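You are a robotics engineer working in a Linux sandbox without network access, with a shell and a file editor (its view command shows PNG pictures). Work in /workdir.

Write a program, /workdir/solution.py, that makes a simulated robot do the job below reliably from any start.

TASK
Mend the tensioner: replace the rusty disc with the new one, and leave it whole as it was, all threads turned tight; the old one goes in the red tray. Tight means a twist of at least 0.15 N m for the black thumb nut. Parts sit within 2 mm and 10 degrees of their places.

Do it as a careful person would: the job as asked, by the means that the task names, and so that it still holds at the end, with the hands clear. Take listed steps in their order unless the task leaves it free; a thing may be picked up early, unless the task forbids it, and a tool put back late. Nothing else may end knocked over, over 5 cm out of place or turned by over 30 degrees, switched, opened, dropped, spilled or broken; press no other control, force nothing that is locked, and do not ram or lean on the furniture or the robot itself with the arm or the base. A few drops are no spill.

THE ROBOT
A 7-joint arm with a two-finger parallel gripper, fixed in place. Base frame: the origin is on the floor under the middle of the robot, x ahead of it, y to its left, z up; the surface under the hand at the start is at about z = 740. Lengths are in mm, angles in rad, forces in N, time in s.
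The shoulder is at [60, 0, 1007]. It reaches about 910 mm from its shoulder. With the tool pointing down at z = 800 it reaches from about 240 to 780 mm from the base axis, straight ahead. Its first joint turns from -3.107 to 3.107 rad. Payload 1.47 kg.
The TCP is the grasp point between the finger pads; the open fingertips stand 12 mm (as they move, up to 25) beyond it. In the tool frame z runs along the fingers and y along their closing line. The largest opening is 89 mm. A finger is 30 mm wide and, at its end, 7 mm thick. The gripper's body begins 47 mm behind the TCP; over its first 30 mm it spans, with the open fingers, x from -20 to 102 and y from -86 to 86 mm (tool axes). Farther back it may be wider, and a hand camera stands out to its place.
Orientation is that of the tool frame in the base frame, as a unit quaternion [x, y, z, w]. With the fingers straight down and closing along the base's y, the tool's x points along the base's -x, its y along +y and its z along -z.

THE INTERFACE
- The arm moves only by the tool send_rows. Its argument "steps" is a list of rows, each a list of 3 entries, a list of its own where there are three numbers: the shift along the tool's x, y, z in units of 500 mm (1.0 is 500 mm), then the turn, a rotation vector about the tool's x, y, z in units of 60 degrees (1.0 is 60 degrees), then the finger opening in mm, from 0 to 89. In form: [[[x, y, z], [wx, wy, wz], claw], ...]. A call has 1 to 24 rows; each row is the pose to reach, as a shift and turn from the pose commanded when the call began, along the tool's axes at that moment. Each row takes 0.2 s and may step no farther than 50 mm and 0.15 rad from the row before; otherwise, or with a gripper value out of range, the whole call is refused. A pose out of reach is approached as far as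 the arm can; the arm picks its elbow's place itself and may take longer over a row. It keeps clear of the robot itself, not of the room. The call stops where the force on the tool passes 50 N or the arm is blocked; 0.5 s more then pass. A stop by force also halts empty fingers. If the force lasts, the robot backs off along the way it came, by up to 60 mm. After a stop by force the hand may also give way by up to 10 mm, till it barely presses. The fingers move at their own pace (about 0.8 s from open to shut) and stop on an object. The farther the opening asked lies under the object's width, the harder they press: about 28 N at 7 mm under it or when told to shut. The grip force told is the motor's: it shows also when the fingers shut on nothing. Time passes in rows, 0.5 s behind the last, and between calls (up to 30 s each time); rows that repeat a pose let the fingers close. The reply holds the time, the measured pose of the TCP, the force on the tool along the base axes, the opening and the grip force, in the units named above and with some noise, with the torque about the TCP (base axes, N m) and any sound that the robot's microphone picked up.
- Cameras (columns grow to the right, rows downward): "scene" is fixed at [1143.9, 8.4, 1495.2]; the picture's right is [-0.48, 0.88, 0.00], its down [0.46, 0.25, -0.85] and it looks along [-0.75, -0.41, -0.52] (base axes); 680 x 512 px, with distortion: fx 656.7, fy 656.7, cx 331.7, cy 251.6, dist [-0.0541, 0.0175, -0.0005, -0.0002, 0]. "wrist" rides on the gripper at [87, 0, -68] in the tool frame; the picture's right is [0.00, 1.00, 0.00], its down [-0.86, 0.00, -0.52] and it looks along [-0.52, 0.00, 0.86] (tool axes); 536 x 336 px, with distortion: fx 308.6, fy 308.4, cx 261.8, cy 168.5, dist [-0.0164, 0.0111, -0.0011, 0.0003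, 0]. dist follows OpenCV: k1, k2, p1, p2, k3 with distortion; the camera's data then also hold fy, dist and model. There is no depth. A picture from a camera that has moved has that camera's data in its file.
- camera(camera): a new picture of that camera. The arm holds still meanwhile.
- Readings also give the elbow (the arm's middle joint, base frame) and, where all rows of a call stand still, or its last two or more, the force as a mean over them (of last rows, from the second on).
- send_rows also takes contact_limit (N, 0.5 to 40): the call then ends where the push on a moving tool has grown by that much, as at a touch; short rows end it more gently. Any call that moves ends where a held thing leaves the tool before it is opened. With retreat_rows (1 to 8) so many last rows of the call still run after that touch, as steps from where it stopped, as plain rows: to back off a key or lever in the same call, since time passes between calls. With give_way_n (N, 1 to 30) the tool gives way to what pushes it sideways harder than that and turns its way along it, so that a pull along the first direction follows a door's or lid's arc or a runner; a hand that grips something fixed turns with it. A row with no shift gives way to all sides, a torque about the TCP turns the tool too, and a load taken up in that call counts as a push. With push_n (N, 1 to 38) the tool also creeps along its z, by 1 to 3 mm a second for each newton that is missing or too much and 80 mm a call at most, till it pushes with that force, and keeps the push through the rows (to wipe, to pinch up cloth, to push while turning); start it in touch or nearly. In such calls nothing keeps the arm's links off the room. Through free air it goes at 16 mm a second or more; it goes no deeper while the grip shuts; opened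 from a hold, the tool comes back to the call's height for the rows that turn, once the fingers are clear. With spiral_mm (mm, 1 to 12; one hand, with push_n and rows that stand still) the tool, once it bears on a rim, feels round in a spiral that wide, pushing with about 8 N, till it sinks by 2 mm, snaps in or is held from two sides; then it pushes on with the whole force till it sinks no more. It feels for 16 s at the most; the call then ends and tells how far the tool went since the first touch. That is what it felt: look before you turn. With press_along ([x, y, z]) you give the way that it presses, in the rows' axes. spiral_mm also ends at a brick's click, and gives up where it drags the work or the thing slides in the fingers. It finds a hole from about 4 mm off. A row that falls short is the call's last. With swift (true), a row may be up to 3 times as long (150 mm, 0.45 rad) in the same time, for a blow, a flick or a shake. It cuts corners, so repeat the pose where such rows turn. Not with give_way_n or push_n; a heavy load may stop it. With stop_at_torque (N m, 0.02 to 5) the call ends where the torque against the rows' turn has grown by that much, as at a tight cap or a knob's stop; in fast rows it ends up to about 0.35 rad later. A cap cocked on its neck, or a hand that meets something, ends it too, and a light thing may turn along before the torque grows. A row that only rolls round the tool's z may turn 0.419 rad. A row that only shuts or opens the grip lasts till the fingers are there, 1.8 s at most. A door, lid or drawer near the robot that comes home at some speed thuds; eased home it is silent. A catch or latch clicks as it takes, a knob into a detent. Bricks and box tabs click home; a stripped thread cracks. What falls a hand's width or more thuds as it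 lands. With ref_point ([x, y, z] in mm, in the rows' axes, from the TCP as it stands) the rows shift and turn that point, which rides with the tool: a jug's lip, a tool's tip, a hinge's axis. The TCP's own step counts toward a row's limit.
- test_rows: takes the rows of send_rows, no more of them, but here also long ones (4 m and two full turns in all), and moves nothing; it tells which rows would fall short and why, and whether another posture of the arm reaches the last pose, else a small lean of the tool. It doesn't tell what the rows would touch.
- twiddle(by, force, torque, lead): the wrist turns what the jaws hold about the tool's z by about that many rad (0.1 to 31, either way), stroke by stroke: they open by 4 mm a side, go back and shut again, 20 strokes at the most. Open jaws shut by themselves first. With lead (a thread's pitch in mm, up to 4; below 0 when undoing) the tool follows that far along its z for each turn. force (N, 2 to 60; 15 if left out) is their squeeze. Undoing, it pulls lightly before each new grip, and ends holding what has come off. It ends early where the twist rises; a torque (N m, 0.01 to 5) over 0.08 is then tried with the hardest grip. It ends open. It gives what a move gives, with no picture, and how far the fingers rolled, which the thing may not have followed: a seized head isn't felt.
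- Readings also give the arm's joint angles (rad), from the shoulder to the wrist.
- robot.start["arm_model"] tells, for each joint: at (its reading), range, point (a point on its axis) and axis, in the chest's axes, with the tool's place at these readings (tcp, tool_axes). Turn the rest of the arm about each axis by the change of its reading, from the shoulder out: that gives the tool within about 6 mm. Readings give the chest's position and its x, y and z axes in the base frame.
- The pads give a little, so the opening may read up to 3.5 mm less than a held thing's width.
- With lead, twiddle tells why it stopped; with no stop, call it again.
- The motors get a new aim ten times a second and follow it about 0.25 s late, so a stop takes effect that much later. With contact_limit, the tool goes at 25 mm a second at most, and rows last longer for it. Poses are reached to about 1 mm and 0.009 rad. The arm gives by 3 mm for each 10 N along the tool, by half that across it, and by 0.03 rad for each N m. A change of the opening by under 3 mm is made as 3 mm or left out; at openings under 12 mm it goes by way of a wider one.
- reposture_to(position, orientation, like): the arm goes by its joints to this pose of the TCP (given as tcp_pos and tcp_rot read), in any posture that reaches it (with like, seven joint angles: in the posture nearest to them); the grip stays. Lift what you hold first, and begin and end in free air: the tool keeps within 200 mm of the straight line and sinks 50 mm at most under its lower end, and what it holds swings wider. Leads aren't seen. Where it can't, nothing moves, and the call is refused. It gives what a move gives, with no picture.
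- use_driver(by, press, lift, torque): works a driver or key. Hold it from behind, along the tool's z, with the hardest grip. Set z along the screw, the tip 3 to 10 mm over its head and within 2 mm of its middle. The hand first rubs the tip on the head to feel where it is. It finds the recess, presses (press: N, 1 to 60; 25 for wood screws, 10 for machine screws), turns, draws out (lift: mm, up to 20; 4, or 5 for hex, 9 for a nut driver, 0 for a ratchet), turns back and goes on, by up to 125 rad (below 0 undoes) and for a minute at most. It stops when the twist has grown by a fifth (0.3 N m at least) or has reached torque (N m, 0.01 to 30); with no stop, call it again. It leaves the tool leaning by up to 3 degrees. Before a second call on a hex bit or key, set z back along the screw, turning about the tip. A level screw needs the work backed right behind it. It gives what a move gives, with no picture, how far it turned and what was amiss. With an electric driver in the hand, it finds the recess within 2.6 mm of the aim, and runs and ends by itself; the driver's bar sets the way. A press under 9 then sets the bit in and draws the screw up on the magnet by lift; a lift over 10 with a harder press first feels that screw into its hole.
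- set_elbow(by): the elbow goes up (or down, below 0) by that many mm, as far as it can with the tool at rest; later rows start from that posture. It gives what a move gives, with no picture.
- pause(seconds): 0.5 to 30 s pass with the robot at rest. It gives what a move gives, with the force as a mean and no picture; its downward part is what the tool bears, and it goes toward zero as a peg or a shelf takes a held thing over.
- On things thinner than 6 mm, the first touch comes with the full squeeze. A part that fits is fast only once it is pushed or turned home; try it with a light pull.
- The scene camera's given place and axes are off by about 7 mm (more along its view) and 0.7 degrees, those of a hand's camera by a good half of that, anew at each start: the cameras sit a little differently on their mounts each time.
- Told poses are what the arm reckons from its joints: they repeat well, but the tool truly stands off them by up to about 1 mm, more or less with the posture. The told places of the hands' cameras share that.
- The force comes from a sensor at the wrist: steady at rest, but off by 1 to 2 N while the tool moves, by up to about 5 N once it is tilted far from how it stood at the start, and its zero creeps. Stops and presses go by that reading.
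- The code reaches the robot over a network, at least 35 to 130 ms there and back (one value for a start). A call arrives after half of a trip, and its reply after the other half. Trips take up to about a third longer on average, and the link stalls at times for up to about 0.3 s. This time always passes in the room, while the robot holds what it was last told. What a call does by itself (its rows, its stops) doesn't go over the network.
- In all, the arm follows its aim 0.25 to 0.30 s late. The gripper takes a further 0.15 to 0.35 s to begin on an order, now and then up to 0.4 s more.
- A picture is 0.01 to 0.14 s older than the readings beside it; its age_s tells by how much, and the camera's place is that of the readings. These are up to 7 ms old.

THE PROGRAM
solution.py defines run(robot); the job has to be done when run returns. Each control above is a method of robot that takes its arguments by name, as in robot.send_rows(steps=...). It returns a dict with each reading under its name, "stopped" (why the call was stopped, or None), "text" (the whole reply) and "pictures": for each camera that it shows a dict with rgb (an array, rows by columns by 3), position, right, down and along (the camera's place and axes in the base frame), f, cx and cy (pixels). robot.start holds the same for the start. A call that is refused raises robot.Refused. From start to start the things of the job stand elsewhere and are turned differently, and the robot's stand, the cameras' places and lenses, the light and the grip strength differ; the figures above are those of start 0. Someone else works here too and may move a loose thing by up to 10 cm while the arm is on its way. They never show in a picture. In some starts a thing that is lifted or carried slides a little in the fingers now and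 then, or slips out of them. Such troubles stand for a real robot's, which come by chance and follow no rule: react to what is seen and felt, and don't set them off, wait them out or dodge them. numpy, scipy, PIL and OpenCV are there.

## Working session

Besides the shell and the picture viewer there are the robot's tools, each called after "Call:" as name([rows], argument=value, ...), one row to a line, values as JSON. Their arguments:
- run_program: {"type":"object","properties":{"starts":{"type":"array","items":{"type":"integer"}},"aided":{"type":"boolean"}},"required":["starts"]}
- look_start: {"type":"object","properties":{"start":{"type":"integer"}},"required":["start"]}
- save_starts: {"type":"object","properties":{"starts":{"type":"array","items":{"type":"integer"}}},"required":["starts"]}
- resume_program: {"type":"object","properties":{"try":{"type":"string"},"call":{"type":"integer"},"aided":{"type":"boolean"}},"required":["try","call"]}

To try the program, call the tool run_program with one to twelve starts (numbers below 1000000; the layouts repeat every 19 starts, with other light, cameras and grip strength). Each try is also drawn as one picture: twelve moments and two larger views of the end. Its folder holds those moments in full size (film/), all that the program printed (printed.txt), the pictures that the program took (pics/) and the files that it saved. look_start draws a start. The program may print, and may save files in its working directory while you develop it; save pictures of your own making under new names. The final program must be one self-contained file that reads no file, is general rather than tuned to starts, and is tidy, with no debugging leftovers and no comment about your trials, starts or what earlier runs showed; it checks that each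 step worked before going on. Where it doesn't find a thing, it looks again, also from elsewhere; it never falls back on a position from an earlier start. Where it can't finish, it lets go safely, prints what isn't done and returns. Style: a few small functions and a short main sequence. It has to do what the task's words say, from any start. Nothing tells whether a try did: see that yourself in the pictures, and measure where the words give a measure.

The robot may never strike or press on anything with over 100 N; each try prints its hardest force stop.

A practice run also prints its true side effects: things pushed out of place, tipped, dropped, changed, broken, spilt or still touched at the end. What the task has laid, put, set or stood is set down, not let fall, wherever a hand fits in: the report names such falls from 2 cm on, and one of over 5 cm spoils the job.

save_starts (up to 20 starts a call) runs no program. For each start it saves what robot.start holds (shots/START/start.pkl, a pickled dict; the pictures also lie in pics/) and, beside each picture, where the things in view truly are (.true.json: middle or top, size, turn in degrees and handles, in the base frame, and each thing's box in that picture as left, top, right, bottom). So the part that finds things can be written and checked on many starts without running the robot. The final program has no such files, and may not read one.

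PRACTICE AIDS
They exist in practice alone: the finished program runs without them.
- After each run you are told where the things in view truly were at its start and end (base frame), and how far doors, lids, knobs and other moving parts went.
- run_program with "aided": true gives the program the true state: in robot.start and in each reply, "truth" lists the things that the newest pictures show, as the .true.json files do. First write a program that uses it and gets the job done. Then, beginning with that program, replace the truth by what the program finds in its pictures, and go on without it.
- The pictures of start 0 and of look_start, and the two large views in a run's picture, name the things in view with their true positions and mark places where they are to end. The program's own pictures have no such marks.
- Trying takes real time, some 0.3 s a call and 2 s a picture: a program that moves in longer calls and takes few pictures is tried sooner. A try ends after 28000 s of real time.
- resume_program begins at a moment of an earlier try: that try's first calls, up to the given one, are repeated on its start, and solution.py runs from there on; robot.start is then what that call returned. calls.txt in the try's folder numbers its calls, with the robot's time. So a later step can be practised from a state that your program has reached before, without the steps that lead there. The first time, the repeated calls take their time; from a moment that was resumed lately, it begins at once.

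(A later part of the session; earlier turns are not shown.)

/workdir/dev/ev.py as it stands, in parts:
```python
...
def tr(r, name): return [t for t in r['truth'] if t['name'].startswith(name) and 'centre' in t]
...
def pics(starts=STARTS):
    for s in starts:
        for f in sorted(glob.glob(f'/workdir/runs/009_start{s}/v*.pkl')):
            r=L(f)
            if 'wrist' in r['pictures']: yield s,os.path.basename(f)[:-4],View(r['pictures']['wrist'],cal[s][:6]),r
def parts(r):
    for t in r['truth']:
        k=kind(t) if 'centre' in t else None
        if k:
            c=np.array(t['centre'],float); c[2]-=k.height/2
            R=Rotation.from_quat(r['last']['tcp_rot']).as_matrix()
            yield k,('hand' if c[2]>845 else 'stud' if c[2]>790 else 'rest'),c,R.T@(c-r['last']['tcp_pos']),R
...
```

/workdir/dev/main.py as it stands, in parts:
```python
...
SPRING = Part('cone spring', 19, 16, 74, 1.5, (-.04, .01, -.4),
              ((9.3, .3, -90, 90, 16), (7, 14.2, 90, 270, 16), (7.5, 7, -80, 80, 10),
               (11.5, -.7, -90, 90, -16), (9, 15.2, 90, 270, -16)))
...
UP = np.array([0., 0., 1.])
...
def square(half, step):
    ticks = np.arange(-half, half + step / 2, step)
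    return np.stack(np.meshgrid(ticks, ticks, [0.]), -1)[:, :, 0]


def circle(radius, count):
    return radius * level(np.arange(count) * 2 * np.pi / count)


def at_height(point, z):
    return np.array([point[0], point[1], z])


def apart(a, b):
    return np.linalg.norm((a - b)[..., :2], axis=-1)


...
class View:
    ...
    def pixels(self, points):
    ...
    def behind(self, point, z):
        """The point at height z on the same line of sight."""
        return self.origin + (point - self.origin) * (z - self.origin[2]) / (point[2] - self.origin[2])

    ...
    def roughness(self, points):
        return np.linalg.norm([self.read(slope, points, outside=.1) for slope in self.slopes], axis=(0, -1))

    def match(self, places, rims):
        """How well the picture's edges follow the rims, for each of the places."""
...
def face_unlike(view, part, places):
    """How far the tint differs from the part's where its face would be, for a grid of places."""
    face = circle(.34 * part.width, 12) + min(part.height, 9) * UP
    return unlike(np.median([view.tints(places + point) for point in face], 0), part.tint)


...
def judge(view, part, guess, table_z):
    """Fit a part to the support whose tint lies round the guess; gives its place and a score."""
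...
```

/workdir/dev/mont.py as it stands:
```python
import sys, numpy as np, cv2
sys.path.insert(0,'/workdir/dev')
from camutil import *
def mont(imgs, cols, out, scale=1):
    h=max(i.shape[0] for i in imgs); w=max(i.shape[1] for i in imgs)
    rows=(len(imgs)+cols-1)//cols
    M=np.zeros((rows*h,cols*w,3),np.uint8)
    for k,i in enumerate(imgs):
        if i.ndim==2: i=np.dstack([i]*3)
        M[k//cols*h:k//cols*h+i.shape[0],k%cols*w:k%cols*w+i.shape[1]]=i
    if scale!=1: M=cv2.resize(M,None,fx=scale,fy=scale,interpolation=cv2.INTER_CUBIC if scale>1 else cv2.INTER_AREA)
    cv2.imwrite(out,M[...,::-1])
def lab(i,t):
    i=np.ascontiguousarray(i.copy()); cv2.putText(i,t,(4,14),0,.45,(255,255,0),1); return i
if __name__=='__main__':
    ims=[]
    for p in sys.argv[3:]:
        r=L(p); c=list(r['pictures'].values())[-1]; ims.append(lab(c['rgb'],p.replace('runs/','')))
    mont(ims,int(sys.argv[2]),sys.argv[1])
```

View /tmp/m.png

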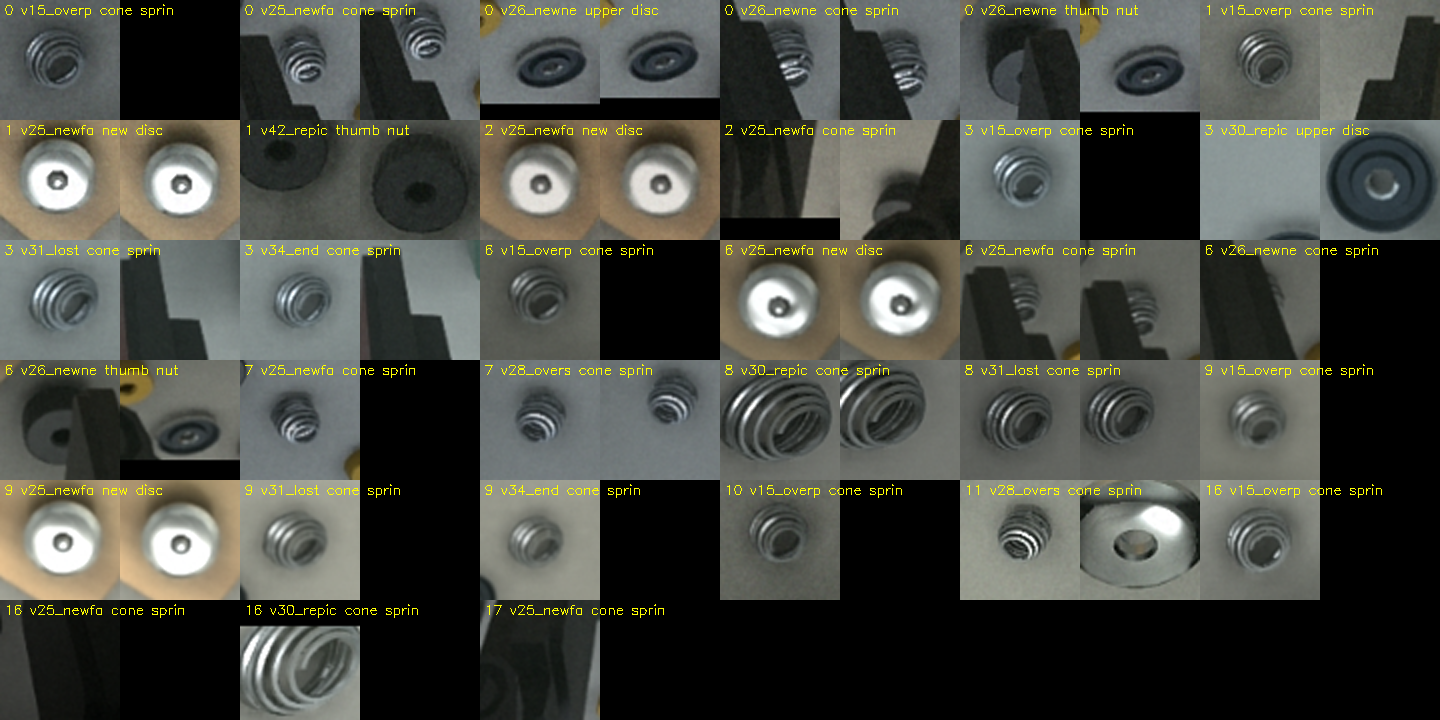

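```bash
cd /workdir/dev; cat > t_spring.py <<'EOF'
from ev import *
import main
rows=[]
def inner(v,p):
    pts=np.concatenate([circle(r,12)+h*UP for r,h in ((8,3),(7,8),(6,13),(3,8))])
    return v.roughness((p+pts)[None])[0]
for s,tag,v,r in pics():
    if not any(k in tag for k in ('survey','cal','stud','tray','newfar','newnear','repick','end','lost','overpark')): continue
    P=[(k,w,c) for k,w,c,_,_ in parts(r)]
    blk=tr(r,'green'); st=None
    for k,w,c in P:
        if w=='stud': st=c.copy()
    if st is None and blk: st=np.array(blk[0]['centre'],float)
    others=[] if st is None else [at_height(st,740+h) for h in range(30,102,12)]
    others+=[c2+k2.height/2*UP for k2,w2,c2 in P if w2!='stud' and k2 is not SPRING]
    sp=[c for k,w,c in P if k is SPRING and w!='stud']
    rest=[c for k,w,c in P if k is SPRING and w=='rest']
    if rest:
        c=rest[0]; px=v.pixels(c+8*UP)
        if 15<px[0]<521 and 15<px[1]<321:
            p,sc=judge(v,SPRING,c,740); i=inner(v,p)
            rows.append(('T',s,tag,sc,np.median(i),np.percentile(i,25),np.median(v.roughness((p+8*UP+circle(19.5,32))[None])),np.linalg.norm(c-v.origin),*(p-c)[:2]))
    grid=at_height(r['last']['tcp_pos'],740)+square(260,1.8)
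    poss=face_unlike(v,SPRING,grid)<1.3
    for o in others+[c+8*UP for c in sp]: poss&=apart(grid,v.behind(o,740))>20
    pl=grid[poss]
    if not len(pl): continue
    scores=np.concatenate([v.match(x,SPRING.rims) for x in np.array_split(pl,20) if len(x)])
    for n in range(4):
        b=pl[scores.argmax()]
        if scores.max()<.3: break
        p,sc=judge(v,SPRING,b,740); i=inner(v,p)
        rows.append(('F',s,tag,sc,np.median(i),np.percentile(i,25),np.median(v.roughness((p+8*UP+circle(19.5,32))[None])),np.linalg.norm(p-v.origin),*v.pixels(p)))
        scores[apart(pl,b)<12]=0
pickle.dump(rows,open('/tmp/spring.pkl','wb'))
for x in sorted(rows,key=lambda x:(x[0],x[3])):
    if x[0]=='T' or x[3]>.4: print(x[0],x[1],x[2],np.array(x[3:]).round(3).tolist())
EOF
timeout 570 python t_spring.py
```

```text
F 11 v25_newfar [0.401, 0.022, 0.015, 0.031, 315.762, 203.587, 256.963]
F 2 v19_overpark [0.401, 0.036, 0.024, 0.015, 282.729, 216.53, 208.823]
F 3 v28_overstud [0.401, 0.027, 0.016, 0.015, 229.075, 305.058, 212.79]
F 9 v03_cal [0.402, 0.019, 0.009, 0.008, 290.085, 323.272, 217.525]
F 1 v15_overpark [0.402, 0.013, 0.008, 0.028, 294.072, 344.338, 261.789]
F 17 v34_repick [0.403, 0.029, 0.015, 0.014, 204.837, 317.92, 215.811]
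F 17 v02_cal [0.403, 0.022, 0.016, 0.009, 293.746, 209.406, 212.918]
F 7 v25_newfar [0.404, 0.011, 0.008, 0.014, 357.305, 145.796, 277.083]
F 16 v01_survey [0.404, 0.012, 0.005, 0.02, 427.367, 306.079, 265.432]
F 8 v32_lost [0.404, 0.008, 0.005, 0.01, 369.537, 166.831, 288.36]
F 0 v03_cal [0.405, 0.044, 0.026, 0.019, 281.922, 331.606, 207.59]
F 7 v30_repick [0.405, 0.023, 0.013, 0.069, 297.539, 472.139, 293.12]
F 6 v17_stud [0.406, 0.007, 0.006, 0.011, 304.297, 180.864, 226.333]
F 7 v21_stud [0.406, 0.035, 0.025, 0.022, 283.395, 324.072, 204.865]
F 1 v23_tray [0.406, 0.077, 0.029, 0.046, 343.697, 352.686, 263.968]
F 6 v23_tray [0.406, 0.028, 0.018, 0.015, 281.112, 309.917, 213.997]
F 17 v23_tray [0.406, 0.043, 0.022, 0.038, 281.095, 219.803, 206.775]
F 9 v15_overpark [0.406, 0.015, 0.01, 0.011, 290.356, 207.966, 228.413]
F 6 v21_stud [0.407, 0.008, 0.005, 0.009, 303.857, 181.769, 226.233]
F 6 v32_overstud [0.407, 0.075, 0.015, 0.05, 326.192, 289.065, 256.52]
F 8 v11_overpark [0.409, 0.005, 0.003, 0.009, 357.157, 344.902, 291.781]
F 3 v02_cal [0.41, 0.065, 0.02, 0.038, 334.372, 359.832, 252.25]
F 0 v30_repick [0.411, 0.083, 0.049, 0.04, 206.598, 474.025, 262.689]
F 17 v40_overstud [0.414, 0.244, 0.159, 0.067, 302.198, 249.569, 224.321]
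F 2 v36_overstud [0.414, 0.056, 0.036, 0.022, 321.833, 320.784, 239.181]
F 11 v02_cal [0.415, 0.099, 0.052, 0.039, 358.832, 299.925, 291.655]
F 0 v40_overstud [0.415, 0.165, 0.06, 0.032, 402.665, 447.449, 280.362]
F 2 v01_survey [0.415, 0.054, 0.035, 0.024, 422.219, 342.499, 239.048]
F 7 v03_cal [0.416, 0.046, 0.022, 0.009, 284.863, 321.787, 204.819]
F 17 v44_overstud [0.416, 0.038, 0.023, 0.013, 325.278, 200.847, 242.375]
F 7 v44_overstud [0.416, 0.038, 0.026, 0.014, 313.058, 194.284, 236.891]
F 17 v50_end [0.417, 0.031, 0.018, 0.017, 345.19, 350.352, 244.298]
F 11 v42_repick [0.417, 0.02, 0.012, 0.022, 199.223, 342.393, 222.079]
F 16 v21_stud [0.417, 0.01, 0.006, 0.015, 353.97, 310.218, 292.356]
F 1 v34_repick [0.418, 0.059, 0.035, 0.014, 198.535, 205.939, 204.018]
F 6 v40_overstud [0.418, 0.043, 0.015, 0.048, 390.546, 455.466, 262.132]
F 7 v44_overstud [0.418, 0.015, 0.009, 0.031, 294.636, 327.062, 214.618]
F 1 v02_cal [0.418, 0.04, 0.025, 0.017, 285.456, 202.668, 199.517]
F 7 v07_overpark [0.419, 0.024, 0.018, 0.023, 272.782, 217.46, 204.147]
F 8 v24_tray2 [0.42, 0.027, 0.011, 0.008, 280.641, 187.667, 206.081]
F 6 v13_stud [0.42, 0.064, 0.017, 0.023, 317.544, 425.471, 210.483]
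F 2 v04_cal [0.42, 0.044, 0.032, 0.031, 291.342, 205.556, 209.56]
F 2 v24_tray2 [0.42, 0.041, 0.03, 0.015, 292.353, 201.954, 208.979]
F 17 v21_stud [0.42, 0.03, 0.019, 0.01, 294.487, 205.886, 212.837]
F 3 v17_stud [0.421, 0.064, 0.024, 0.025, 338.436, 299.92, 267.936]
F 7 v17_stud [0.422, 0.075, 0.033, 0.038, 293.649, 302.375, 222.251]
F 8 v31_lost [0.422, 0.004, 0.004, 0.011, 371.125, 341.875, 292.401]
F 7 v23_tray [0.422, 0.009, 0.006, 0.013, 285.706, 194.783, 215.071]
F 1 v42_repick [0.423, 0.059, 0.026, 0.021, 199.449, 200.965, 203.6]
F 0 v21_stud [0.423, 0.192, 0.062, 0.032, 392.86, 221.661, 313.74]
F 0 v07_overpark [0.423, 0.014, 0.011, 0.047, 366.138, 165.011, 294.422]
F 11 v11_overpark [0.423, 0.017, 0.011, 0.037, 288.638, 313.149, 228.7]
F 3 v03_cal [0.424, 0.007, 0.004, 0.01, 300.779, 339.035, 221.55]
F 11 v25_newfar [0.424, 0.01, 0.007, 0.034, 379.698, 139.654, 294.902]
F 7 v01_survey [0.424, 0.038, 0.019, 0.013, 369.687, 206.34, 203.541]
F 7 v17_stud [0.424, 0.028, 0.016, 0.009, 283.16, 201.159, 205.611]
F 7 v50_end [0.425, 0.013, 0.009, 0.009, 317.638, 91.961, 186.05]
F 11 v13_stud [0.427, 0.122, 0.042, 0.029, 359.732, 293.668, 291.979]
F 10 v11_overpark [0.427, 0.014, 0.009, 0.047, 355.501, 336.504, 285.081]
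F 16 v09_stud [0.428, 0.052, 0.013, 0.023, 308.912, 488.693, 174.294]
F 0 v25_newfar [0.429, 0.101, 0.047, 0.027, 246.089, 294.324, 167.074]
F 1 v30_repick [0.43, 0.05, 0.032, 0.017, 199.721, 197.702, 204.26]
F 9 v24_tray2 [0.43, 0.02, 0.009, 0.005, 291.361, 325.721, 218.007]
F 0 v11_overpark [0.431, 0.012, 0.008, 0.02, 358.992, 182.842, 291.799]
F 17 v34_repick [0.431, 0.043, 0.02, 0.012, 204.29, 214.472, 216.773]
F 8 v13_stud [0.431, 0.008, 0.004, 0.015, 295.494, 174.797, 222.476]
F 0 v38_repick [0.432, 0.056, 0.037, 0.022, 193.31, 321.701, 218.441]
F 6 v17_stud [0.432, 0.047, 0.019, 0.037, 387.852, 459.915, 265.755]
F 0 v15_overpark [0.432, 0.045, 0.03, 0.037, 270.383, 226.761, 208.788]
F 7 v25_newfar [0.433, 0.171, 0.068, 0.021, 271.505, 352.484, 186.143]
F 9 v24_tray2 [0.433, 0.025, 0.008, 0.006, 290.849, 206.027, 218.681]
F 6 v23_tray [0.434, 0.01, 0.005, 0.015, 291.83, 198.247, 224.376]
F 17 v17_stud [0.436, 0.039, 0.02, 0.01, 293.527, 206.172, 213.099]
F 6 v01_survey [0.436, 0.079, 0.02, 0.026, 406.961, 344.844, 230.344]
F 11 v30_repick [0.437, 0.029, 0.015, 0.021, 248.555, 199.514, 294.093]
F 1 v09_stud [0.437, 0.015, 0.009, 0.049, 402.683, 133.357, 293.916]
F 6 v36_overstud [0.437, 0.027, 0.017, 0.014, 320.345, 202.9, 245.421]
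F 6 v04_cal [0.439, 0.092, 0.051, 0.112, 367.637, 22.699, 220.415]
F 17 v04_cal [0.44, 0.052, 0.021, 0.014, 293.847, 209.22, 212.625]
F 0 v19_overpark [0.44, 0.038, 0.026, 0.025, 275.902, 315.949, 213.143]
F 17 v21_stud [0.44, 0.034, 0.02, 0.012, 295.379, 322.385, 212.779]
F 17 v17_stud [0.441, 0.065, 0.03, 0.027, 444.651, 120.448, 317.868]
F 11 v40_overstud [0.441, 0.034, 0.022, 0.022, 321.554, 198.258, 250.198]
F 0 v42_repick [0.441, 0.052, 0.032, 0.025, 194.807, 332.032, 219.192]
F 2 v26_newnear [0.441, 0.057, 0.033, 0.012, 221.104, 201.173, 213.418]
F 9 v31_lost [0.444, 0.009, 0.006, 0.008, 300.796, 214.763, 229.159]
F 9 v17_stud [0.445, 0.021, 0.008, 0.004, 289.765, 205.472, 218.671]
F 6 v26_newnear [0.445, 0.014, 0.011, 0.015, 277.619, 321.598, 285.83]
F 9 v23_tray [0.446, 0.018, 0.008, 0.019, 280.667, 219.158, 217.396]
F 16 v30_repick [0.446, 0.035, 0.021, 0.011, 192.844, 196.871, 227.67]
F 6 v34_repick [0.446, 0.027, 0.013, 0.019, 197.252, 320.291, 218.1]
F 11 v17_stud [0.447, 0.106, 0.05, 0.032, 359.323, 302.047, 290.817]
F 7 v36_overstud [0.447, 0.008, 0.005, 0.012, 294.335, 203.909, 215.422]
F 3 v19_overpark [0.447, 0.022, 0.015, 0.039, 278.223, 211.452, 208.435]
F 6 v19_overpark [0.447, 0.029, 0.008, 0.047, 316.531, 289.013, 255.714]
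F 0 v01_survey [0.447, 0.056, 0.036, 0.023, 420.227, 180.981, 247.288]
F 0 v04_cal [0.447, 0.034, 0.023, 0.027, 286.847, 328.927, 214.144]
F 3 v19_overpark [0.448, 0.006, 0.004, 0.013, 424.251, 129.47, 314.355]
F 17 v42_repick [0.448, 0.107, 0.052, 0.033, 228.797, 95.508, 290.188]
F 11 v24_tray2 [0.448, 0.016, 0.011, 0.036, 272.74, 197.621, 195.307]
F 16 v04_cal [0.449, 0.084, 0.03, 0.017, 303.576, 93.199, 262.116]
F 8 v26_newnear [0.449, 0.004, 0.003, 0.006, 284.604, 128.833, 284.115]
F 0 v09_stud [0.45, 0.152, 0.061, 0.027, 401.469, 448.755, 286.042]
F 3 v25_newfar [0.451, 0.023, 0.012, 0.011, 260.979, 196.329, 207.85]
F 0 v13_stud [0.451, 0.014, 0.009, 0.03, 353.968, 375.752, 272.587]
F 11 v02_cal [0.454, 0.128, 0.026, 0.039, 358.115, 367.631, 279.439]
F 0 v44_overstud [0.454, 0.151, 0.074, 0.025, 402.164, 448.621, 281.261]
F 9 v32_lost [0.455, 0.007, 0.006, 0.008, 301.214, 213.893, 229.38]
F 0 v02_cal [0.455, 0.07, 0.025, 0.057, 325.581, 372.783, 248.736]
F 1 v17_stud [0.455, 0.047, 0.031, 0.018, 287.051, 199.725, 199.857]
F 16 v19_overpark [0.455, 0.039, 0.023, 0.032, 366.985, 474.243, 259.456]
F 6 v04_cal [0.456, 0.08, 0.029, 0.01, 288.442, 49.905, 199.186]
F 11 v44_overstud [0.456, 0.024, 0.015, 0.054, 357.585, 233.511, 287.313]
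F 7 v07_overpark [0.457, 0.048, 0.021, 0.05, 358.868, 367.042, 279.414]
F 6 v26_newnear [0.458, 0.007, 0.005, 0.013, 228.398, 181.314, 220.532]
F 16 v25_newfar [0.458, 0.017, 0.009, 0.025, 391.411, 139.434, 311.393]
F 2 v03_cal [0.459, 0.05, 0.038, 0.015, 290.551, 316.361, 209.718]
F 10 v01_survey [0.46, 0.054, 0.037, 0.036, 372.301, 308.308, 208.139]
F 7 v09_stud [0.46, 0.038, 0.021, 0.012, 276.274, 211.508, 197.58]
F 1 v46_end [0.462, 0.013, 0.009, 0.025, 410.259, 184.993, 264.539]
F 10 v09_stud [0.462, 0.042, 0.031, 0.024, 316.607, 176.303, 242.779]
F 17 v50_end [0.464, 0.03, 0.021, 0.026, 307.395, 204.807, 213.232]
F 0 v09_stud [0.465, 0.047, 0.032, 0.029, 314.0, 192.891, 248.587]
F 17 v09_stud [0.466, 0.025, 0.018, 0.009, 291.76, 218.003, 211.991]
F 9 v02_cal [0.466, 0.01, 0.006, 0.043, 303.315, 346.276, 229.116]
F 9 v01_survey [0.466, 0.03, 0.016, 0.026, 407.738, 186.227, 235.038]
F 6 v26_newnear [0.466, 0.011, 0.008, 0.015, 229.563, 348.089, 220.4]
F 7 v09_stud [0.466, 0.084, 0.029, 0.027, 296.226, 290.717, 227.0]
F 8 v34_end [0.468, 0.011, 0.006, 0.012, 439.493, 166.887, 291.016]
F 9 v21_stud [0.469, 0.046, 0.022, 0.051, 372.514, 381.115, 285.321]
F 1 v01_survey [0.469, 0.039, 0.028, 0.037, 373.73, 319.827, 197.991]
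F 11 v19_overpark [0.469, 0.018, 0.008, 0.038, 317.239, 233.615, 261.505]
F 17 v26_newnear [0.47, 0.038, 0.019, 0.011, 230.904, 323.823, 215.374]
F 3 v17_stud [0.47, 0.149, 0.072, 0.067, 397.343, 300.465, 310.37]
F 1 v32_overstud [0.472, 0.02, 0.011, 0.06, 322.361, 282.594, 244.279]
F 2 v34_repick [0.472, 0.058, 0.032, 0.015, 201.291, 209.616, 213.106]
F 7 v02_cal [0.473, 0.082, 0.048, 0.036, 295.246, 300.496, 222.601]
F 11 v04_cal [0.474, 0.028, 0.019, 0.032, 289.528, 198.169, 218.282]
F 2 v28_overstud [0.474, 0.049, 0.037, 0.025, 276.941, 305.841, 209.188]
F 11 v21_stud [0.474, 0.111, 0.043, 0.035, 358.975, 301.848, 290.398]
F 0 v32_overstud [0.474, 0.067, 0.035, 0.021, 314.169, 196.584, 242.116]
F 16 v21_stud [0.475, 0.095, 0.036, 0.024, 325.484, 305.759, 269.534]
F 1 v03_cal [0.475, 0.048, 0.034, 0.014, 287.26, 202.846, 199.653]
F 6 v01_survey [0.476, 0.037, 0.018, 0.018, 379.472, 209.677, 212.651]
F 10 v15_overpark [0.477, 0.139, 0.031, 0.052, 314.472, 474.718, 202.191]
F 2 v32_overstud [0.477, 0.048, 0.027, 0.025, 323.322, 192.944, 239.083]
F 6 v11_overpark [0.478, 0.022, 0.018, 0.028, 279.404, 300.773, 213.401]
F 7 v24_tray2 [0.478, 0.009, 0.006, 0.01, 299.101, 348.41, 216.73]
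F 1 v46_end [0.479, 0.034, 0.02, 0.026, 328.049, 291.654, 192.902]
F 3 v09_stud [0.479, 0.007, 0.005, 0.009, 298.411, 186.703, 220.196]
F 3 v26_newnear [0.479, 0.026, 0.016, 0.012, 210.1, 195.874, 214.836]
F 16 v26_newnear [0.479, 0.015, 0.01, 0.022, 298.581, 137.25, 307.154]
F 9 v25_newfar [0.48, 0.028, 0.01, 0.005, 269.347, 327.563, 219.194]
F 3 v23_tray [0.48, 0.006, 0.003, 0.009, 290.147, 189.3, 219.697]
F 0 v13_stud [0.48, 0.013, 0.009, 0.026, 296.527, 191.019, 227.054]
F 6 v02_cal [0.481, 0.118, 0.048, 0.018, 328.56, 453.976, 258.802]
F 17 v25_newfar [0.481, 0.007, 0.004, 0.015, 299.077, 186.555, 223.005]
F 8 v24_tray2 [0.481, 0.011, 0.008, 0.03, 268.094, 190.605, 187.817]
F 7 v04_cal [0.481, 0.1, 0.041, 0.008, 332.395, 49.581, 198.927]
F 1 v07_overpark [0.482, 0.245, 0.072, 0.063, 401.88, 289.154, 315.155]
F 6 v09_stud [0.482, 0.028, 0.016, 0.017, 320.632, 191.705, 246.008]
F 17 v50_end [0.482, 0.007, 0.005, 0.014, 325.061, 347.39, 224.27]
F 11 v50_end [0.483, 0.047, 0.027, 0.037, 290.133, 326.29, 214.425]
F 17 v13_stud [0.484, 0.022, 0.015, 0.008, 292.274, 213.45, 212.647]
F 0 v24_tray2 [0.485, 0.014, 0.009, 0.018, 298.906, 181.847, 228.036]
F 6 v25_newfar [0.485, 0.007, 0.005, 0.009, 295.645, 181.531, 226.059]
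F 11 v36_overstud [0.486, 0.039, 0.03, 0.02, 323.504, 194.17, 249.708]
F 0 v09_stud [0.486, 0.015, 0.01, 0.022, 293.698, 196.531, 226.568]
F 0 v40_overstud [0.489, 0.055, 0.04, 0.04, 317.135, 208.404, 247.744]
F 17 v09_stud [0.491, 0.03, 0.015, 0.01, 293.078, 310.623, 212.184]
F 0 v34_repick [0.491, 0.049, 0.034, 0.039, 194.473, 326.418, 218.103]
F 0 v42_repick [0.491, 0.018, 0.012, 0.02, 196.283, 183.244, 219.12]
F 9 v02_cal [0.491, 0.005, 0.003, 0.006, 303.105, 186.271, 230.307]
F 6 v36_overstud [0.492, 0.008, 0.006, 0.012, 301.151, 205.79, 224.915]
F 8 v25_newfar [0.492, 0.183, 0.065, 0.013, 350.598, 210.336, 290.943]
F 17 v44_overstud [0.493, 0.021, 0.014, 0.011, 295.173, 223.05, 211.519]
F 1 v02_cal [0.493, 0.162, 0.093, 0.029, 407.738, 202.74, 311.615]
F 1 v13_stud [0.493, 0.04, 0.034, 0.02, 285.999, 207.589, 199.527]
F 17 v40_overstud [0.494, 0.03, 0.021, 0.016, 293.89, 298.024, 211.619]
F 6 v43_lost [0.496, 0.02, 0.013, 0.021, 375.652, 342.75, 288.637]
F 7 v19_overpark [0.496, 0.023, 0.007, 0.034, 307.578, 287.403, 248.208]
F 16 v30_repick [0.497, 0.009, 0.006, 0.018, 195.935, 174.377, 227.527]
F 2 v50_end [0.498, 0.009, 0.006, 0.018, 318.313, 343.696, 221.082]
F 11 v50_end [0.499, 0.037, 0.018, 0.048, 341.849, 349.308, 252.697]
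F 2 v28_overstud [0.5, 0.055, 0.034, 0.038, 276.838, 216.839, 209.285]
F 7 v26_newnear [0.5, 0.01, 0.006, 0.018, 224.022, 177.442, 211.384]
F 10 v04_cal [0.501, 0.048, 0.024, 0.015, 280.745, 314.533, 204.14]
F 2 v24_tray2 [0.501, 0.011, 0.008, 0.023, 305.091, 181.003, 219.778]
F 7 v13_stud [0.502, 0.087, 0.027, 0.032, 294.221, 295.391, 224.828]
F 6 v44_lost [0.504, 0.017, 0.009, 0.018, 374.291, 343.102, 288.419]
F 9 v17_stud [0.504, 0.004, 0.003, 0.007, 304.451, 181.827, 230.702]
F 10 v03_cal [0.504, 0.045, 0.024, 0.011, 284.035, 310.969, 209.811]
F 8 v19_overpark [0.505, 0.02, 0.004, 0.022, 307.244, 229.813, 255.287]
F 9 v03_cal [0.505, 0.008, 0.007, 0.007, 304.383, 346.214, 229.248]
F 17 v03_cal [0.505, 0.008, 0.006, 0.011, 305.761, 188.78, 223.024]
F 2 v11_overpark [0.505, 0.017, 0.013, 0.037, 349.556, 181.969, 273.901]
F 3 v13_stud [0.506, 0.025, 0.011, 0.007, 286.962, 204.56, 209.097]
F 17 v38_repick [0.506, 0.032, 0.019, 0.02, 204.267, 314.188, 215.883]
F 6 v17_stud [0.506, 0.125, 0.042, 0.017, 327.073, 455.705, 260.215]
F 2 v36_overstud [0.507, 0.049, 0.031, 0.017, 322.002, 200.347, 238.495]
F 16 v26_newnear [0.507, 0.01, 0.008, 0.016, 225.61, 357.41, 230.681]
F 9 v13_stud [0.508, 0.006, 0.004, 0.023, 303.344, 342.23, 228.924]
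F 9 v17_stud [0.508, 0.034, 0.018, 0.032, 378.653, 427.344, 274.399]
F 17 v07_overpark [0.508, 0.012, 0.008, 0.021, 295.904, 326.169, 221.724]
F 17 v07_overpark [0.509, 0.125, 0.076, 0.069, 336.933, 264.186, 294.474]
F 11 v24_tray2 [0.51, 0.036, 0.024, 0.015, 289.145, 197.376, 218.496]
F 7 v42_repick [0.51, 0.032, 0.017, 0.014, 194.905, 325.441, 208.733]
F 9 v21_stud [0.51, 0.004, 0.003, 0.007, 303.621, 182.703, 230.376]
F 7 v02_cal [0.511, 0.02, 0.009, 0.026, 298.612, 345.688, 216.335]
F 6 v24_tray2 [0.511, 0.027, 0.017, 0.008, 290.423, 324.401, 214.566]
F 8 v26_newnear [0.511, 0.006, 0.004, 0.01, 223.828, 164.701, 217.553]
F 7 v04_cal [0.512, 0.104, 0.032, 0.023, 297.045, 179.927, 216.534]
F 16 v24_tray2 [0.513, 0.025, 0.012, 0.021, 307.304, 358.489, 238.247]
F 1 v03_cal [0.513, 0.041, 0.031, 0.013, 286.098, 314.963, 199.873]
F 9 v07_overpark [0.514, 0.006, 0.004, 0.008, 291.917, 330.317, 227.821]
< truncated lines 216-357 >
...849, 130.707, 312.291]
F 8 v04_cal [0.586, 0.005, 0.003, 0.009, 294.312, 341.407, 224.531]
F 17 v23_tray [0.587, 0.008, 0.004, 0.02, 294.997, 201.832, 221.739]
F 10 v11_overpark [0.587, 0.161, 0.033, 0.057, 299.389, 394.275, 225.554]
F 1 v11_overpark [0.588, 0.015, 0.01, 0.032, 285.553, 312.333, 208.681]
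F 9 v23_tray [0.588, 0.005, 0.003, 0.01, 292.748, 199.49, 228.829]
F 6 v09_stud [0.588, 0.042, 0.017, 0.037, 389.832, 457.409, 266.356]
F 9 v23_tray [0.589, 0.007, 0.004, 0.008, 293.211, 332.772, 227.99]
F 6 v32_overstud [0.589, 0.023, 0.015, 0.045, 319.772, 347.414, 240.077]
F 0 v21_stud [0.589, 0.032, 0.021, 0.034, 304.95, 229.092, 243.364]
F 10 v04_cal [0.59, 0.015, 0.008, 0.017, 297.432, 334.521, 221.29]
F 6 v40_overstud [0.59, 0.01, 0.007, 0.011, 301.217, 210.568, 224.819]
F 17 v28_overstud [0.59, 0.008, 0.005, 0.013, 302.123, 327.768, 222.054]
F 11 v40_overstud [0.59, 0.013, 0.009, 0.017, 300.994, 202.452, 228.874]
F 7 v19_overpark [0.59, 0.012, 0.008, 0.019, 285.712, 331.77, 215.03]
F 1 v03_cal [0.592, 0.017, 0.011, 0.021, 297.718, 337.632, 210.192]
F 3 v34_end [0.592, 0.019, 0.013, 0.011, 331.495, 292.911, 202.493]
F 8 v15_overpark [0.594, 0.006, 0.005, 0.012, 283.442, 191.34, 221.916]
F 1 v04_cal [0.594, 0.046, 0.028, 0.016, 287.074, 203.24, 199.966]
F 2 v17_stud [0.595, 0.016, 0.01, 0.026, 305.195, 342.095, 220.213]
F 17 v40_overstud [0.595, 0.023, 0.014, 0.013, 293.264, 231.262, 211.61]
F 2 v44_overstud [0.596, 0.044, 0.029, 0.017, 292.554, 219.222, 207.959]
F 2 v15_overpark [0.597, 0.019, 0.014, 0.022, 290.407, 204.991, 217.655]
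F 7 v28_overstud [0.597, 0.012, 0.007, 0.013, 289.835, 194.93, 215.457]
F 11 v13_stud [0.598, 0.031, 0.022, 0.011, 287.462, 204.765, 217.498]
F 0 v03_cal [0.598, 0.014, 0.01, 0.024, 299.383, 185.007, 227.975]
F 10 v01_survey [0.599, 0.015, 0.01, 0.024, 397.152, 334.732, 226.054]
F 6 v38_repick [0.599, 0.034, 0.02, 0.014, 197.618, 214.009, 217.917]
F 0 v23_tray [0.599, 0.018, 0.011, 0.025, 288.481, 338.366, 224.818]
F 3 v21_stud [0.599, 0.022, 0.012, 0.007, 285.826, 318.59, 209.898]
F 1 v02_cal [0.6, 0.042, 0.026, 0.018, 285.208, 314.948, 200.301]
F 8 v13_stud [0.6, 0.008, 0.005, 0.011, 292.158, 335.54, 223.849]
F 10 v02_cal [0.602, 0.035, 0.022, 0.03, 335.571, 358.652, 256.826]
F 0 v30_repick [0.602, 0.059, 0.037, 0.02, 194.518, 333.905, 217.541]
F 6 v42_repick [0.602, 0.036, 0.017, 0.015, 199.036, 323.251, 218.653]
F 11 v01_survey [0.603, 0.028, 0.025, 0.025, 379.004, 314.629, 217.013]
F 8 v02_cal [0.603, 0.01, 0.006, 0.01, 294.516, 341.662, 224.497]
F 16 v09_stud [0.605, 0.06, 0.017, 0.028, 305.306, 379.366, 232.085]
F 2 v26_newnear [0.606, 0.046, 0.028, 0.013, 221.204, 320.88, 213.385]
F 1 v21_stud [0.609, 0.055, 0.033, 0.019, 286.736, 317.72, 200.178]
F 2 v40_overstud [0.61, 0.05, 0.026, 0.021, 320.152, 204.431, 238.569]
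F 1 v04_cal [0.611, 0.04, 0.023, 0.018, 286.881, 314.969, 199.98]
F 2 v30_repick [0.611, 0.046, 0.027, 0.022, 203.271, 321.873, 214.058]
F 16 v28_overstud [0.611, 0.011, 0.009, 0.016, 293.959, 193.427, 235.576]
F 16 v21_stud [0.611, 0.08, 0.029, 0.026, 311.746, 407.129, 276.811]
F 1 v07_overpark [0.612, 0.021, 0.015, 0.026, 286.32, 321.549, 208.587]
F 10 v18_lost [0.613, 0.014, 0.01, 0.022, 285.203, 305.031, 219.769]
F 3 v31_lost [0.613, 0.016, 0.014, 0.017, 298.073, 310.011, 220.152]
F 8 v01_survey [0.613, 0.009, 0.005, 0.01, 396.826, 341.161, 229.237]
F 7 v07_overpark [0.613, 0.037, 0.017, 0.022, 341.746, 357.525, 267.741]
F 16 v07_overpark [0.614, 0.044, 0.028, 0.025, 378.516, 293.564, 317.016]
F 6 v21_stud [0.615, 0.027, 0.013, 0.009, 289.941, 204.69, 214.891]
F 2 v40_overstud [0.616, 0.017, 0.012, 0.02, 301.803, 208.815, 218.581]
F 8 v09_stud [0.617, 0.006, 0.004, 0.012, 291.62, 329.921, 223.279]
F 2 v36_overstud [0.617, 0.018, 0.012, 0.025, 303.448, 317.533, 219.031]
F 10 v13_stud [0.618, 0.032, 0.02, 0.036, 333.989, 352.028, 257.117]
F 16 v17_stud [0.619, 0.076, 0.023, 0.027, 305.514, 359.471, 237.351]
F 1 v04_cal [0.62, 0.017, 0.013, 0.017, 298.491, 336.796, 210.087]
F 2 v09_stud [0.621, 0.042, 0.028, 0.015, 288.804, 213.742, 208.285]
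F 2 v01_survey [0.621, 0.015, 0.009, 0.015, 404.155, 184.488, 223.626]
F 2 v15_overpark [0.622, 0.042, 0.03, 0.028, 281.185, 222.797, 208.53]
F 7 v04_cal [0.622, 0.021, 0.011, 0.011, 295.958, 122.23, 191.791]
F 6 v43_lost [0.625, 0.016, 0.008, 0.023, 300.04, 315.071, 224.435]
F 6 v42_repick [0.626, 0.039, 0.016, 0.011, 198.356, 204.885, 218.167]
F 3 v26_newnear [0.626, 0.039, 0.02, 0.025, 209.569, 320.435, 215.754]
F 1 v46_end [0.626, 0.018, 0.01, 0.024, 345.74, 307.026, 211.95]
F 10 v21_end [0.627, 0.036, 0.022, 0.015, 330.566, 214.665, 207.207]
F 7 v40_overstud [0.629, 0.029, 0.009, 0.022, 294.974, 319.424, 216.02]
F 10 v19_lost [0.629, 0.041, 0.028, 0.014, 274.384, 285.834, 208.29]
F 11 v04_cal [0.63, 0.01, 0.007, 0.016, 301.702, 340.806, 230.644]
F 6 v44_lost [0.63, 0.015, 0.009, 0.02, 299.332, 315.131, 224.469]
F 16 v09_stud [0.63, 0.079, 0.022, 0.026, 310.935, 409.484, 276.904]
F 11 v26_newnear [0.63, 0.154, 0.1, 0.011, 281.922, 243.062, 298.35]
F 10 v19_lost [0.632, 0.035, 0.021, 0.025, 328.276, 329.615, 261.729]
F 11 v03_cal [0.632, 0.011, 0.007, 0.016, 301.401, 340.697, 230.682]
F 3 v34_end [0.632, 0.013, 0.009, 0.015, 352.207, 308.915, 222.659]
F 11 v38_repick [0.632, 0.04, 0.025, 0.021, 194.271, 310.829, 222.227]
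F 2 v17_stud [0.633, 0.041, 0.031, 0.012, 292.44, 202.559, 209.436]
F 10 v02_cal [0.634, 0.015, 0.011, 0.02, 296.143, 334.394, 221.298]
F 0 v13_stud [0.635, 0.031, 0.019, 0.039, 304.425, 235.522, 243.348]
F 11 v42_repick [0.637, 0.035, 0.026, 0.016, 196.525, 320.181, 222.644]
F 7 v38_repick [0.639, 0.031, 0.015, 0.011, 193.604, 210.456, 208.577]
F 11 v15_overpark [0.639, 0.014, 0.009, 0.023, 290.837, 198.745, 228.209]
F 11 v34_repick [0.639, 0.041, 0.019, 0.023, 195.727, 314.477, 222.156]
F 2 v25_newfar [0.639, 0.181, 0.11, 0.026, 330.52, 151.545, 268.763]
F 1 v24_tray2 [0.641, 0.043, 0.024, 0.038, 330.979, 361.656, 241.823]
F 9 v26_newnear [0.641, 0.033, 0.014, 0.009, 214.568, 203.688, 223.21]
F 16 v13_stud [0.641, 0.085, 0.025, 0.017, 310.711, 406.5, 275.778]
F 2 v32_overstud [0.643, 0.041, 0.025, 0.017, 292.846, 215.649, 207.945]
F 7 v04_cal [0.644, 0.096, 0.036, 0.021, 308.882, 70.432, 179.814]
F 11 v23_tray [0.646, 0.01, 0.007, 0.017, 289.455, 326.632, 228.924]
F 0 v17_stud [0.646, 0.095, 0.045, 0.063, 403.814, 223.122, 320.721]
F 0 v01_survey [0.646, 0.127, 0.075, 0.056, 407.723, 263.111, 281.094]
F 16 v04_cal [0.646, 0.014, 0.009, 0.027, 398.761, 141.749, 311.378]
F 16 v17_stud [0.647, 0.075, 0.031, 0.022, 311.404, 407.547, 275.835]
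F 0 v44_overstud [0.648, 0.024, 0.017, 0.028, 299.652, 335.506, 225.533]
F 16 v23_tray [0.648, 0.01, 0.007, 0.018, 290.084, 338.734, 235.017]
F 3 v30_repick [0.65, 0.041, 0.018, 0.007, 198.189, 194.171, 213.586]
F 2 v42_repick [0.65, 0.033, 0.022, 0.018, 202.383, 203.535, 214.142]
F 7 v50_end [0.652, 0.079, 0.05, 0.018, 332.971, 119.694, 220.151]
F 8 v28_overstud [0.653, 0.006, 0.004, 0.011, 289.438, 326.804, 223.22]
F 3 v23_tray [0.654, 0.007, 0.004, 0.013, 288.659, 324.556, 219.72]
F 11 v01_survey [0.654, 0.018, 0.011, 0.022, 405.62, 340.878, 235.304]
F 1 v19_overpark [0.655, 0.017, 0.009, 0.024, 287.687, 193.751, 208.302]
F 10 v13_stud [0.657, 0.019, 0.012, 0.025, 294.421, 328.082, 220.859]
F 0 v19_overpark [0.658, 0.046, 0.015, 0.032, 354.873, 370.319, 281.72]
F 0 v38_repick [0.659, 0.053, 0.035, 0.017, 192.327, 214.406, 218.628]
F 16 v02_cal [0.66, 0.088, 0.036, 0.025, 310.353, 408.993, 275.303]
F 7 v02_cal [0.661, 0.05, 0.02, 0.059, 335.703, 436.077, 221.384]
F 11 v01_survey [0.663, 0.058, 0.029, 0.022, 380.142, 201.545, 216.572]
F 11 v42_repick [0.665, 0.038, 0.027, 0.018, 197.215, 195.382, 222.194]
F 7 v36_overstud [0.665, 0.018, 0.01, 0.034, 295.863, 322.426, 215.001]
F 11 v28_overstud [0.667, 0.01, 0.008, 0.018, 295.465, 326.509, 229.329]
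F 11 v32_overstud [0.668, 0.04, 0.02, 0.021, 359.383, 229.894, 287.873]
F 8 v23_tray [0.668, 0.005, 0.004, 0.01, 284.058, 326.596, 222.806]
F 1 v23_tray [0.679, 0.037, 0.022, 0.034, 327.599, 347.81, 250.126]
F 11 v30_repick [0.679, 0.038, 0.021, 0.02, 196.304, 323.059, 222.658]
F 7 v34_repick [0.68, 0.048, 0.021, 0.011, 194.124, 207.031, 209.285]
F 11 v44_overstud [0.682, 0.062, 0.043, 0.034, 347.666, 280.88, 280.041]
F 10 v18_lost [0.686, 0.043, 0.03, 0.032, 306.952, 193.576, 242.276]
F 2 v04_cal [0.689, 0.041, 0.027, 0.016, 291.24, 316.313, 209.773]
F 8 v24_tray2 [0.693, 0.006, 0.005, 0.012, 296.547, 344.169, 224.965]
F 7 v13_stud [0.695, 0.05, 0.025, 0.058, 334.165, 436.293, 222.128]
F 2 v30_repick [0.696, 0.058, 0.038, 0.014, 203.231, 200.678, 213.444]
F 7 v50_end [0.697, 0.069, 0.034, 0.043, 367.935, 222.927, 278.693]
F 0 v50_end [0.702, 0.073, 0.029, 0.033, 315.536, 179.993, 229.078]
F 1 v01_survey [0.709, 0.022, 0.014, 0.025, 393.441, 336.769, 214.266]
F 16 v04_cal [0.709, 0.12, 0.055, 0.017, 394.735, 72.712, 286.909]
F 7 v21_stud [0.713, 0.057, 0.019, 0.048, 334.392, 435.841, 221.766]
F 16 v11_overpark [0.723, 0.06, 0.038, 0.038, 372.649, 357.841, 303.708]
F 6 v01_survey [0.728, 0.057, 0.028, 0.073, 462.756, 446.982, 234.284]
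F 0 v34_repick [0.732, 0.045, 0.034, 0.017, 193.544, 211.277, 219.336]
F 6 v21_stud [0.74, 0.045, 0.018, 0.03, 388.216, 458.823, 265.442]
F 11 v34_repick [0.744, 0.04, 0.024, 0.011, 196.7, 201.948, 221.792]
F 9 v26_newnear [0.749, 0.024, 0.009, 0.007, 215.369, 328.328, 222.671]
F 7 v01_survey [0.757, 0.24, 0.171, 0.024, 428.979, 267.658, 291.509]
F 7 v44_overstud [0.819, 0.052, 0.021, 0.059, 335.563, 436.362, 218.871]
F 7 v09_stud [0.821, 0.052, 0.02, 0.043, 334.496, 436.039, 221.885]
F 7 v01_survey [0.825, 0.068, 0.028, 0.037, 413.942, 429.972, 202.173]
F 7 v32_overstud [0.826, 0.054, 0.021, 0.032, 335.598, 433.918, 217.753]
F 0 v21_stud [0.826, 0.09, 0.04, 0.073, 403.326, 221.604, 320.154]
F 7 v40_overstud [0.827, 0.05, 0.022, 0.065, 335.869, 435.161, 219.299]
F 7 v36_overstud [0.846, 0.054, 0.022, 0.064, 336.406, 433.566, 218.351]
F 7 v17_stud [0.87, 0.046, 0.022, 0.06, 334.212, 436.654, 220.821]
F 7 v50_end [0.874, 0.098, 0.064, 0.011, 357.239, 107.034, 239.746]
T 17 v25_newfar [-1.837, 0.043, 0.024, 0.028, 368.972, 38.637, 25.441]
T 16 v25_newfar [-1.211, 0.026, 0.019, 0.029, 347.816, -3.2, 0.8]
T 6 v26_newnear [-0.585, 0.024, 0.017, 0.022, 257.232, -1.0, -0.1]
T 2 v25_newfar [-0.552, 0.092, 0.036, 0.064, 361.865, -3.2, -0.5]
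T 16 v30_repick [0.21, 0.196, 0.081, 0.011, 165.369, -1.0, 1.0]
T 6 v25_newfar [0.364, 0.096, 0.043, 0.019, 290.0, 0.4, 0.7]
T 0 v26_newnear [0.416, 0.193, 0.084, 0.03, 252.067, -1.1, -2.5]
T 9 v34_end [0.441, 0.115, 0.076, 0.011, 289.293, -0.7, -0.1]
T 3 v34_end [0.528, 0.094, 0.061, 0.006, 281.51, 0.5, 2.2]
T 10 v15_overpark [0.568, 0.08, 0.043, 0.014, 229.051, -2.5, 1.3]
T 9 v15_overpark [0.57, 0.098, 0.053, 0.008, 235.728, -0.2, 0.2]
T 3 v15_overpark [0.597, 0.083, 0.047, 0.009, 230.217, -0.9, 1.9]
T 6 v15_overpark [0.6, 0.096, 0.054, 0.011, 232.218, -1.9, 0.7]
T 9 v31_lost [0.603, 0.145, 0.054, 0.011, 256.169, 0.1, -1.2]
T 1 v15_overpark [0.618, 0.089, 0.049, 0.017, 241.904, -0.9, 2.8]
T 6 v19_overpark [0.624, 0.129, 0.066, 0.008, 243.342, -2.1, -0.4]
T 0 v25_newfar [0.631, 0.163, 0.093, 0.03, 284.409, -0.7, -0.1]
T 9 v19_overpark [0.643, 0.098, 0.057, 0.008, 250.72, -0.4, -1.1]
T 9 v32_lost [0.65, 0.137, 0.061, 0.009, 256.208, 0.3, -1.5]
T 17 v38_repick [0.65, 0.085, 0.06, 0.013, 180.394, -1.0, 0.0]
T 7 v25_newfar [0.662, 0.158, 0.082, 0.014, 318.356, -1.8, 0.3]
T 17 v19_overpark [0.663, 0.088, 0.048, 0.011, 263.817, -1.6, 0.1]
T 7 v28_overstud [0.664, 0.143, 0.079, 0.015, 279.681, 0.1, 1.0]
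T 8 v15_overpark [0.667, 0.096, 0.053, 0.011, 226.413, -0.7, 0.7]
T 9 v28_overstud [0.675, 0.113, 0.052, 0.012, 281.722, 2.2, -0.6]
T 17 v15_overpark [0.675, 0.082, 0.047, 0.012, 247.044, -1.6, -0.2]
T 16 v15_overpark [0.678, 0.087, 0.052, 0.013, 216.918, 0.2, 0.2]
T 1 v38_repick [0.681, 0.148, 0.097, 0.021, 177.531, -0.7, 0.6]
T 17 v28_overstud [0.686, 0.179, 0.08, 0.01, 282.027, 0.0, 0.8]
T 11 v28_overstud [0.69, 0.223, 0.107, 0.012, 276.011, 2.4, 0.6]
T 3 v28_overstud [0.698, 0.159, 0.092, 0.016, 284.363, 0.4, 2.0]
T 0 v15_overpark [0.702, 0.097, 0.053, 0.015, 225.542, 0.1, 1.0]
T 2 v38_repick [0.705, 0.135, 0.076, 0.018, 178.094, -0.6, 0.5]
T 7 v15_overpark [0.716, 0.11, 0.043, 0.012, 225.295, -1.8, 1.6]
T 7 v26_newnear [0.721, 0.154, 0.081, 0.012, 289.43, -1.6, -1.6]
T 2 v15_overpark [0.729, 0.119, 0.078, 0.019, 243.539, -0.8, 1.1]
T 8 v31_lost [0.734, 0.095, 0.048, 0.007, 243.707, -0.6, 0.2]
T 8 v34_end [0.742, 0.122, 0.072, 0.009, 277.909, -0.7, 0.5]
T 6 v38_repick [0.752, 0.114, 0.044, 0.011, 173.756, -0.8, 0.2]
T 0 v34_repick [0.758, 0.137, 0.062, 0.015, 167.557, 0.5, 1.1]
T 0 v28_overstud [0.758, 0.142, 0.095, 0.023, 275.904, -2.0, -0.3]
T 1 v34_repick [0.76, 0.224, 0.093, 0.017, 183.823, -2.4, 1.1]
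T 6 v34_repick [0.764, 0.095, 0.055, 0.01, 174.482, -0.6, 1.2]
T 17 v34_repick [0.775, 0.143, 0.092, 0.014, 191.685, -2.0, -0.8]
T 8 v32_lost [0.788, 0.117, 0.073, 0.006, 243.185, -0.6, 0.1]
T 0 v19_overpark [0.788, 0.107, 0.057, 0.015, 234.238, -0.1, 1.7]
T 7 v38_repick [0.79, 0.12, 0.054, 0.014, 171.534, -1.2, 1.5]
T 3 v19_overpark [0.791, 0.098, 0.061, 0.008, 239.575, -1.3, 2.2]
T 16 v28_overstud [0.793, 0.155, 0.073, 0.011, 273.819, -0.4, -1.6]
T 11 v38_repick [0.8, 0.141, 0.085, 0.018, 169.39, 0.5, 1.2]
T 6 v28_overstud [0.803, 0.109, 0.068, 0.013, 274.48, 0.4, 0.2]
T 7 v34_repick [0.815, 0.136, 0.06, 0.014, 165.712, -1.5, 2.0]
T 11 v15_overpark [0.821, 0.124, 0.071, 0.011, 232.963, -0.2, 1.4]
T 3 v31_lost [0.837, 0.093, 0.068, 0.008, 246.711, 0.2, 2.7]
T 3 v32_lost [0.851, 0.092, 0.059, 0.008, 246.355, -0.9, 2.4]
T 2 v28_overstud [0.861, 0.127, 0.072, 0.018, 283.457, 0.8, 1.1]
T 1 v19_overpark [0.872, 0.114, 0.079, 0.015, 254.316, -0.1, 1.8]
T 2 v34_repick [0.877, 0.19, 0.085, 0.015, 187.581, -1.1, -0.1]
T 3 v30_repick [0.877, 0.221, 0.123, 0.007, 185.464, -1.7, 0.5]
T 11 v19_overpark [0.878, 0.169, 0.106, 0.013, 246.568, -0.4, 0.0]
T 11 v34_repick [0.889, 0.222, 0.111, 0.013, 176.189, -1.1, -0.5]
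T 1 v28_overstud [0.902, 0.131, 0.072, 0.017, 285.47, 0.3, 3.2]
T 8 v19_overpark [0.917, 0.107, 0.066, 0.007, 237.096, -0.1, 0.1]
T 0 v30_repick [0.925, 0.215, 0.115, 0.017, 178.243, -1.4, 2.8]
T 0 v38_repick [0.93, 0.179, 0.1, 0.021, 167.501, -0.1, 0.4]
T 11 v25_newfar [0.939, 0.184, 0.137, 0.016, 319.785, 0.3, 0.6]
T 11 v26_newnear [0.95, 0.214, 0.144, 0.02, 291.498, 0.0, -1.0]
T 2 v19_overpark [0.951, 0.15, 0.085, 0.013, 259.958, -0.9, 0.0]
T 6 v30_repick [0.968, 0.173, 0.089, 0.008, 189.108, -1.8, -1.0]
T 8 v28_overstud [0.987, 0.167, 0.095, 0.014, 275.247, 1.1, -0.8]
T 9 v30_repick [1.022, 0.121, 0.075, 0.007, 198.662, 0.7, -1.7]
T 8 v30_repick [1.031, 0.203, 0.103, 0.007, 182.585, -0.6, -0.6]
T 17 v30_repick [1.034, 0.122, 0.076, 0.009, 212.236, -0.5, -0.5]
T 1 v30_repick [1.082, 0.136, 0.081, 0.012, 201.019, -0.4, 1.8]
T 11 v30_repick [1.142, 0.198, 0.11, 0.012, 192.899, 0.4, 0.2]
T 2 v30_repick [1.166, 0.132, 0.074, 0.013, 208.665, 0.1, 0.3]
```

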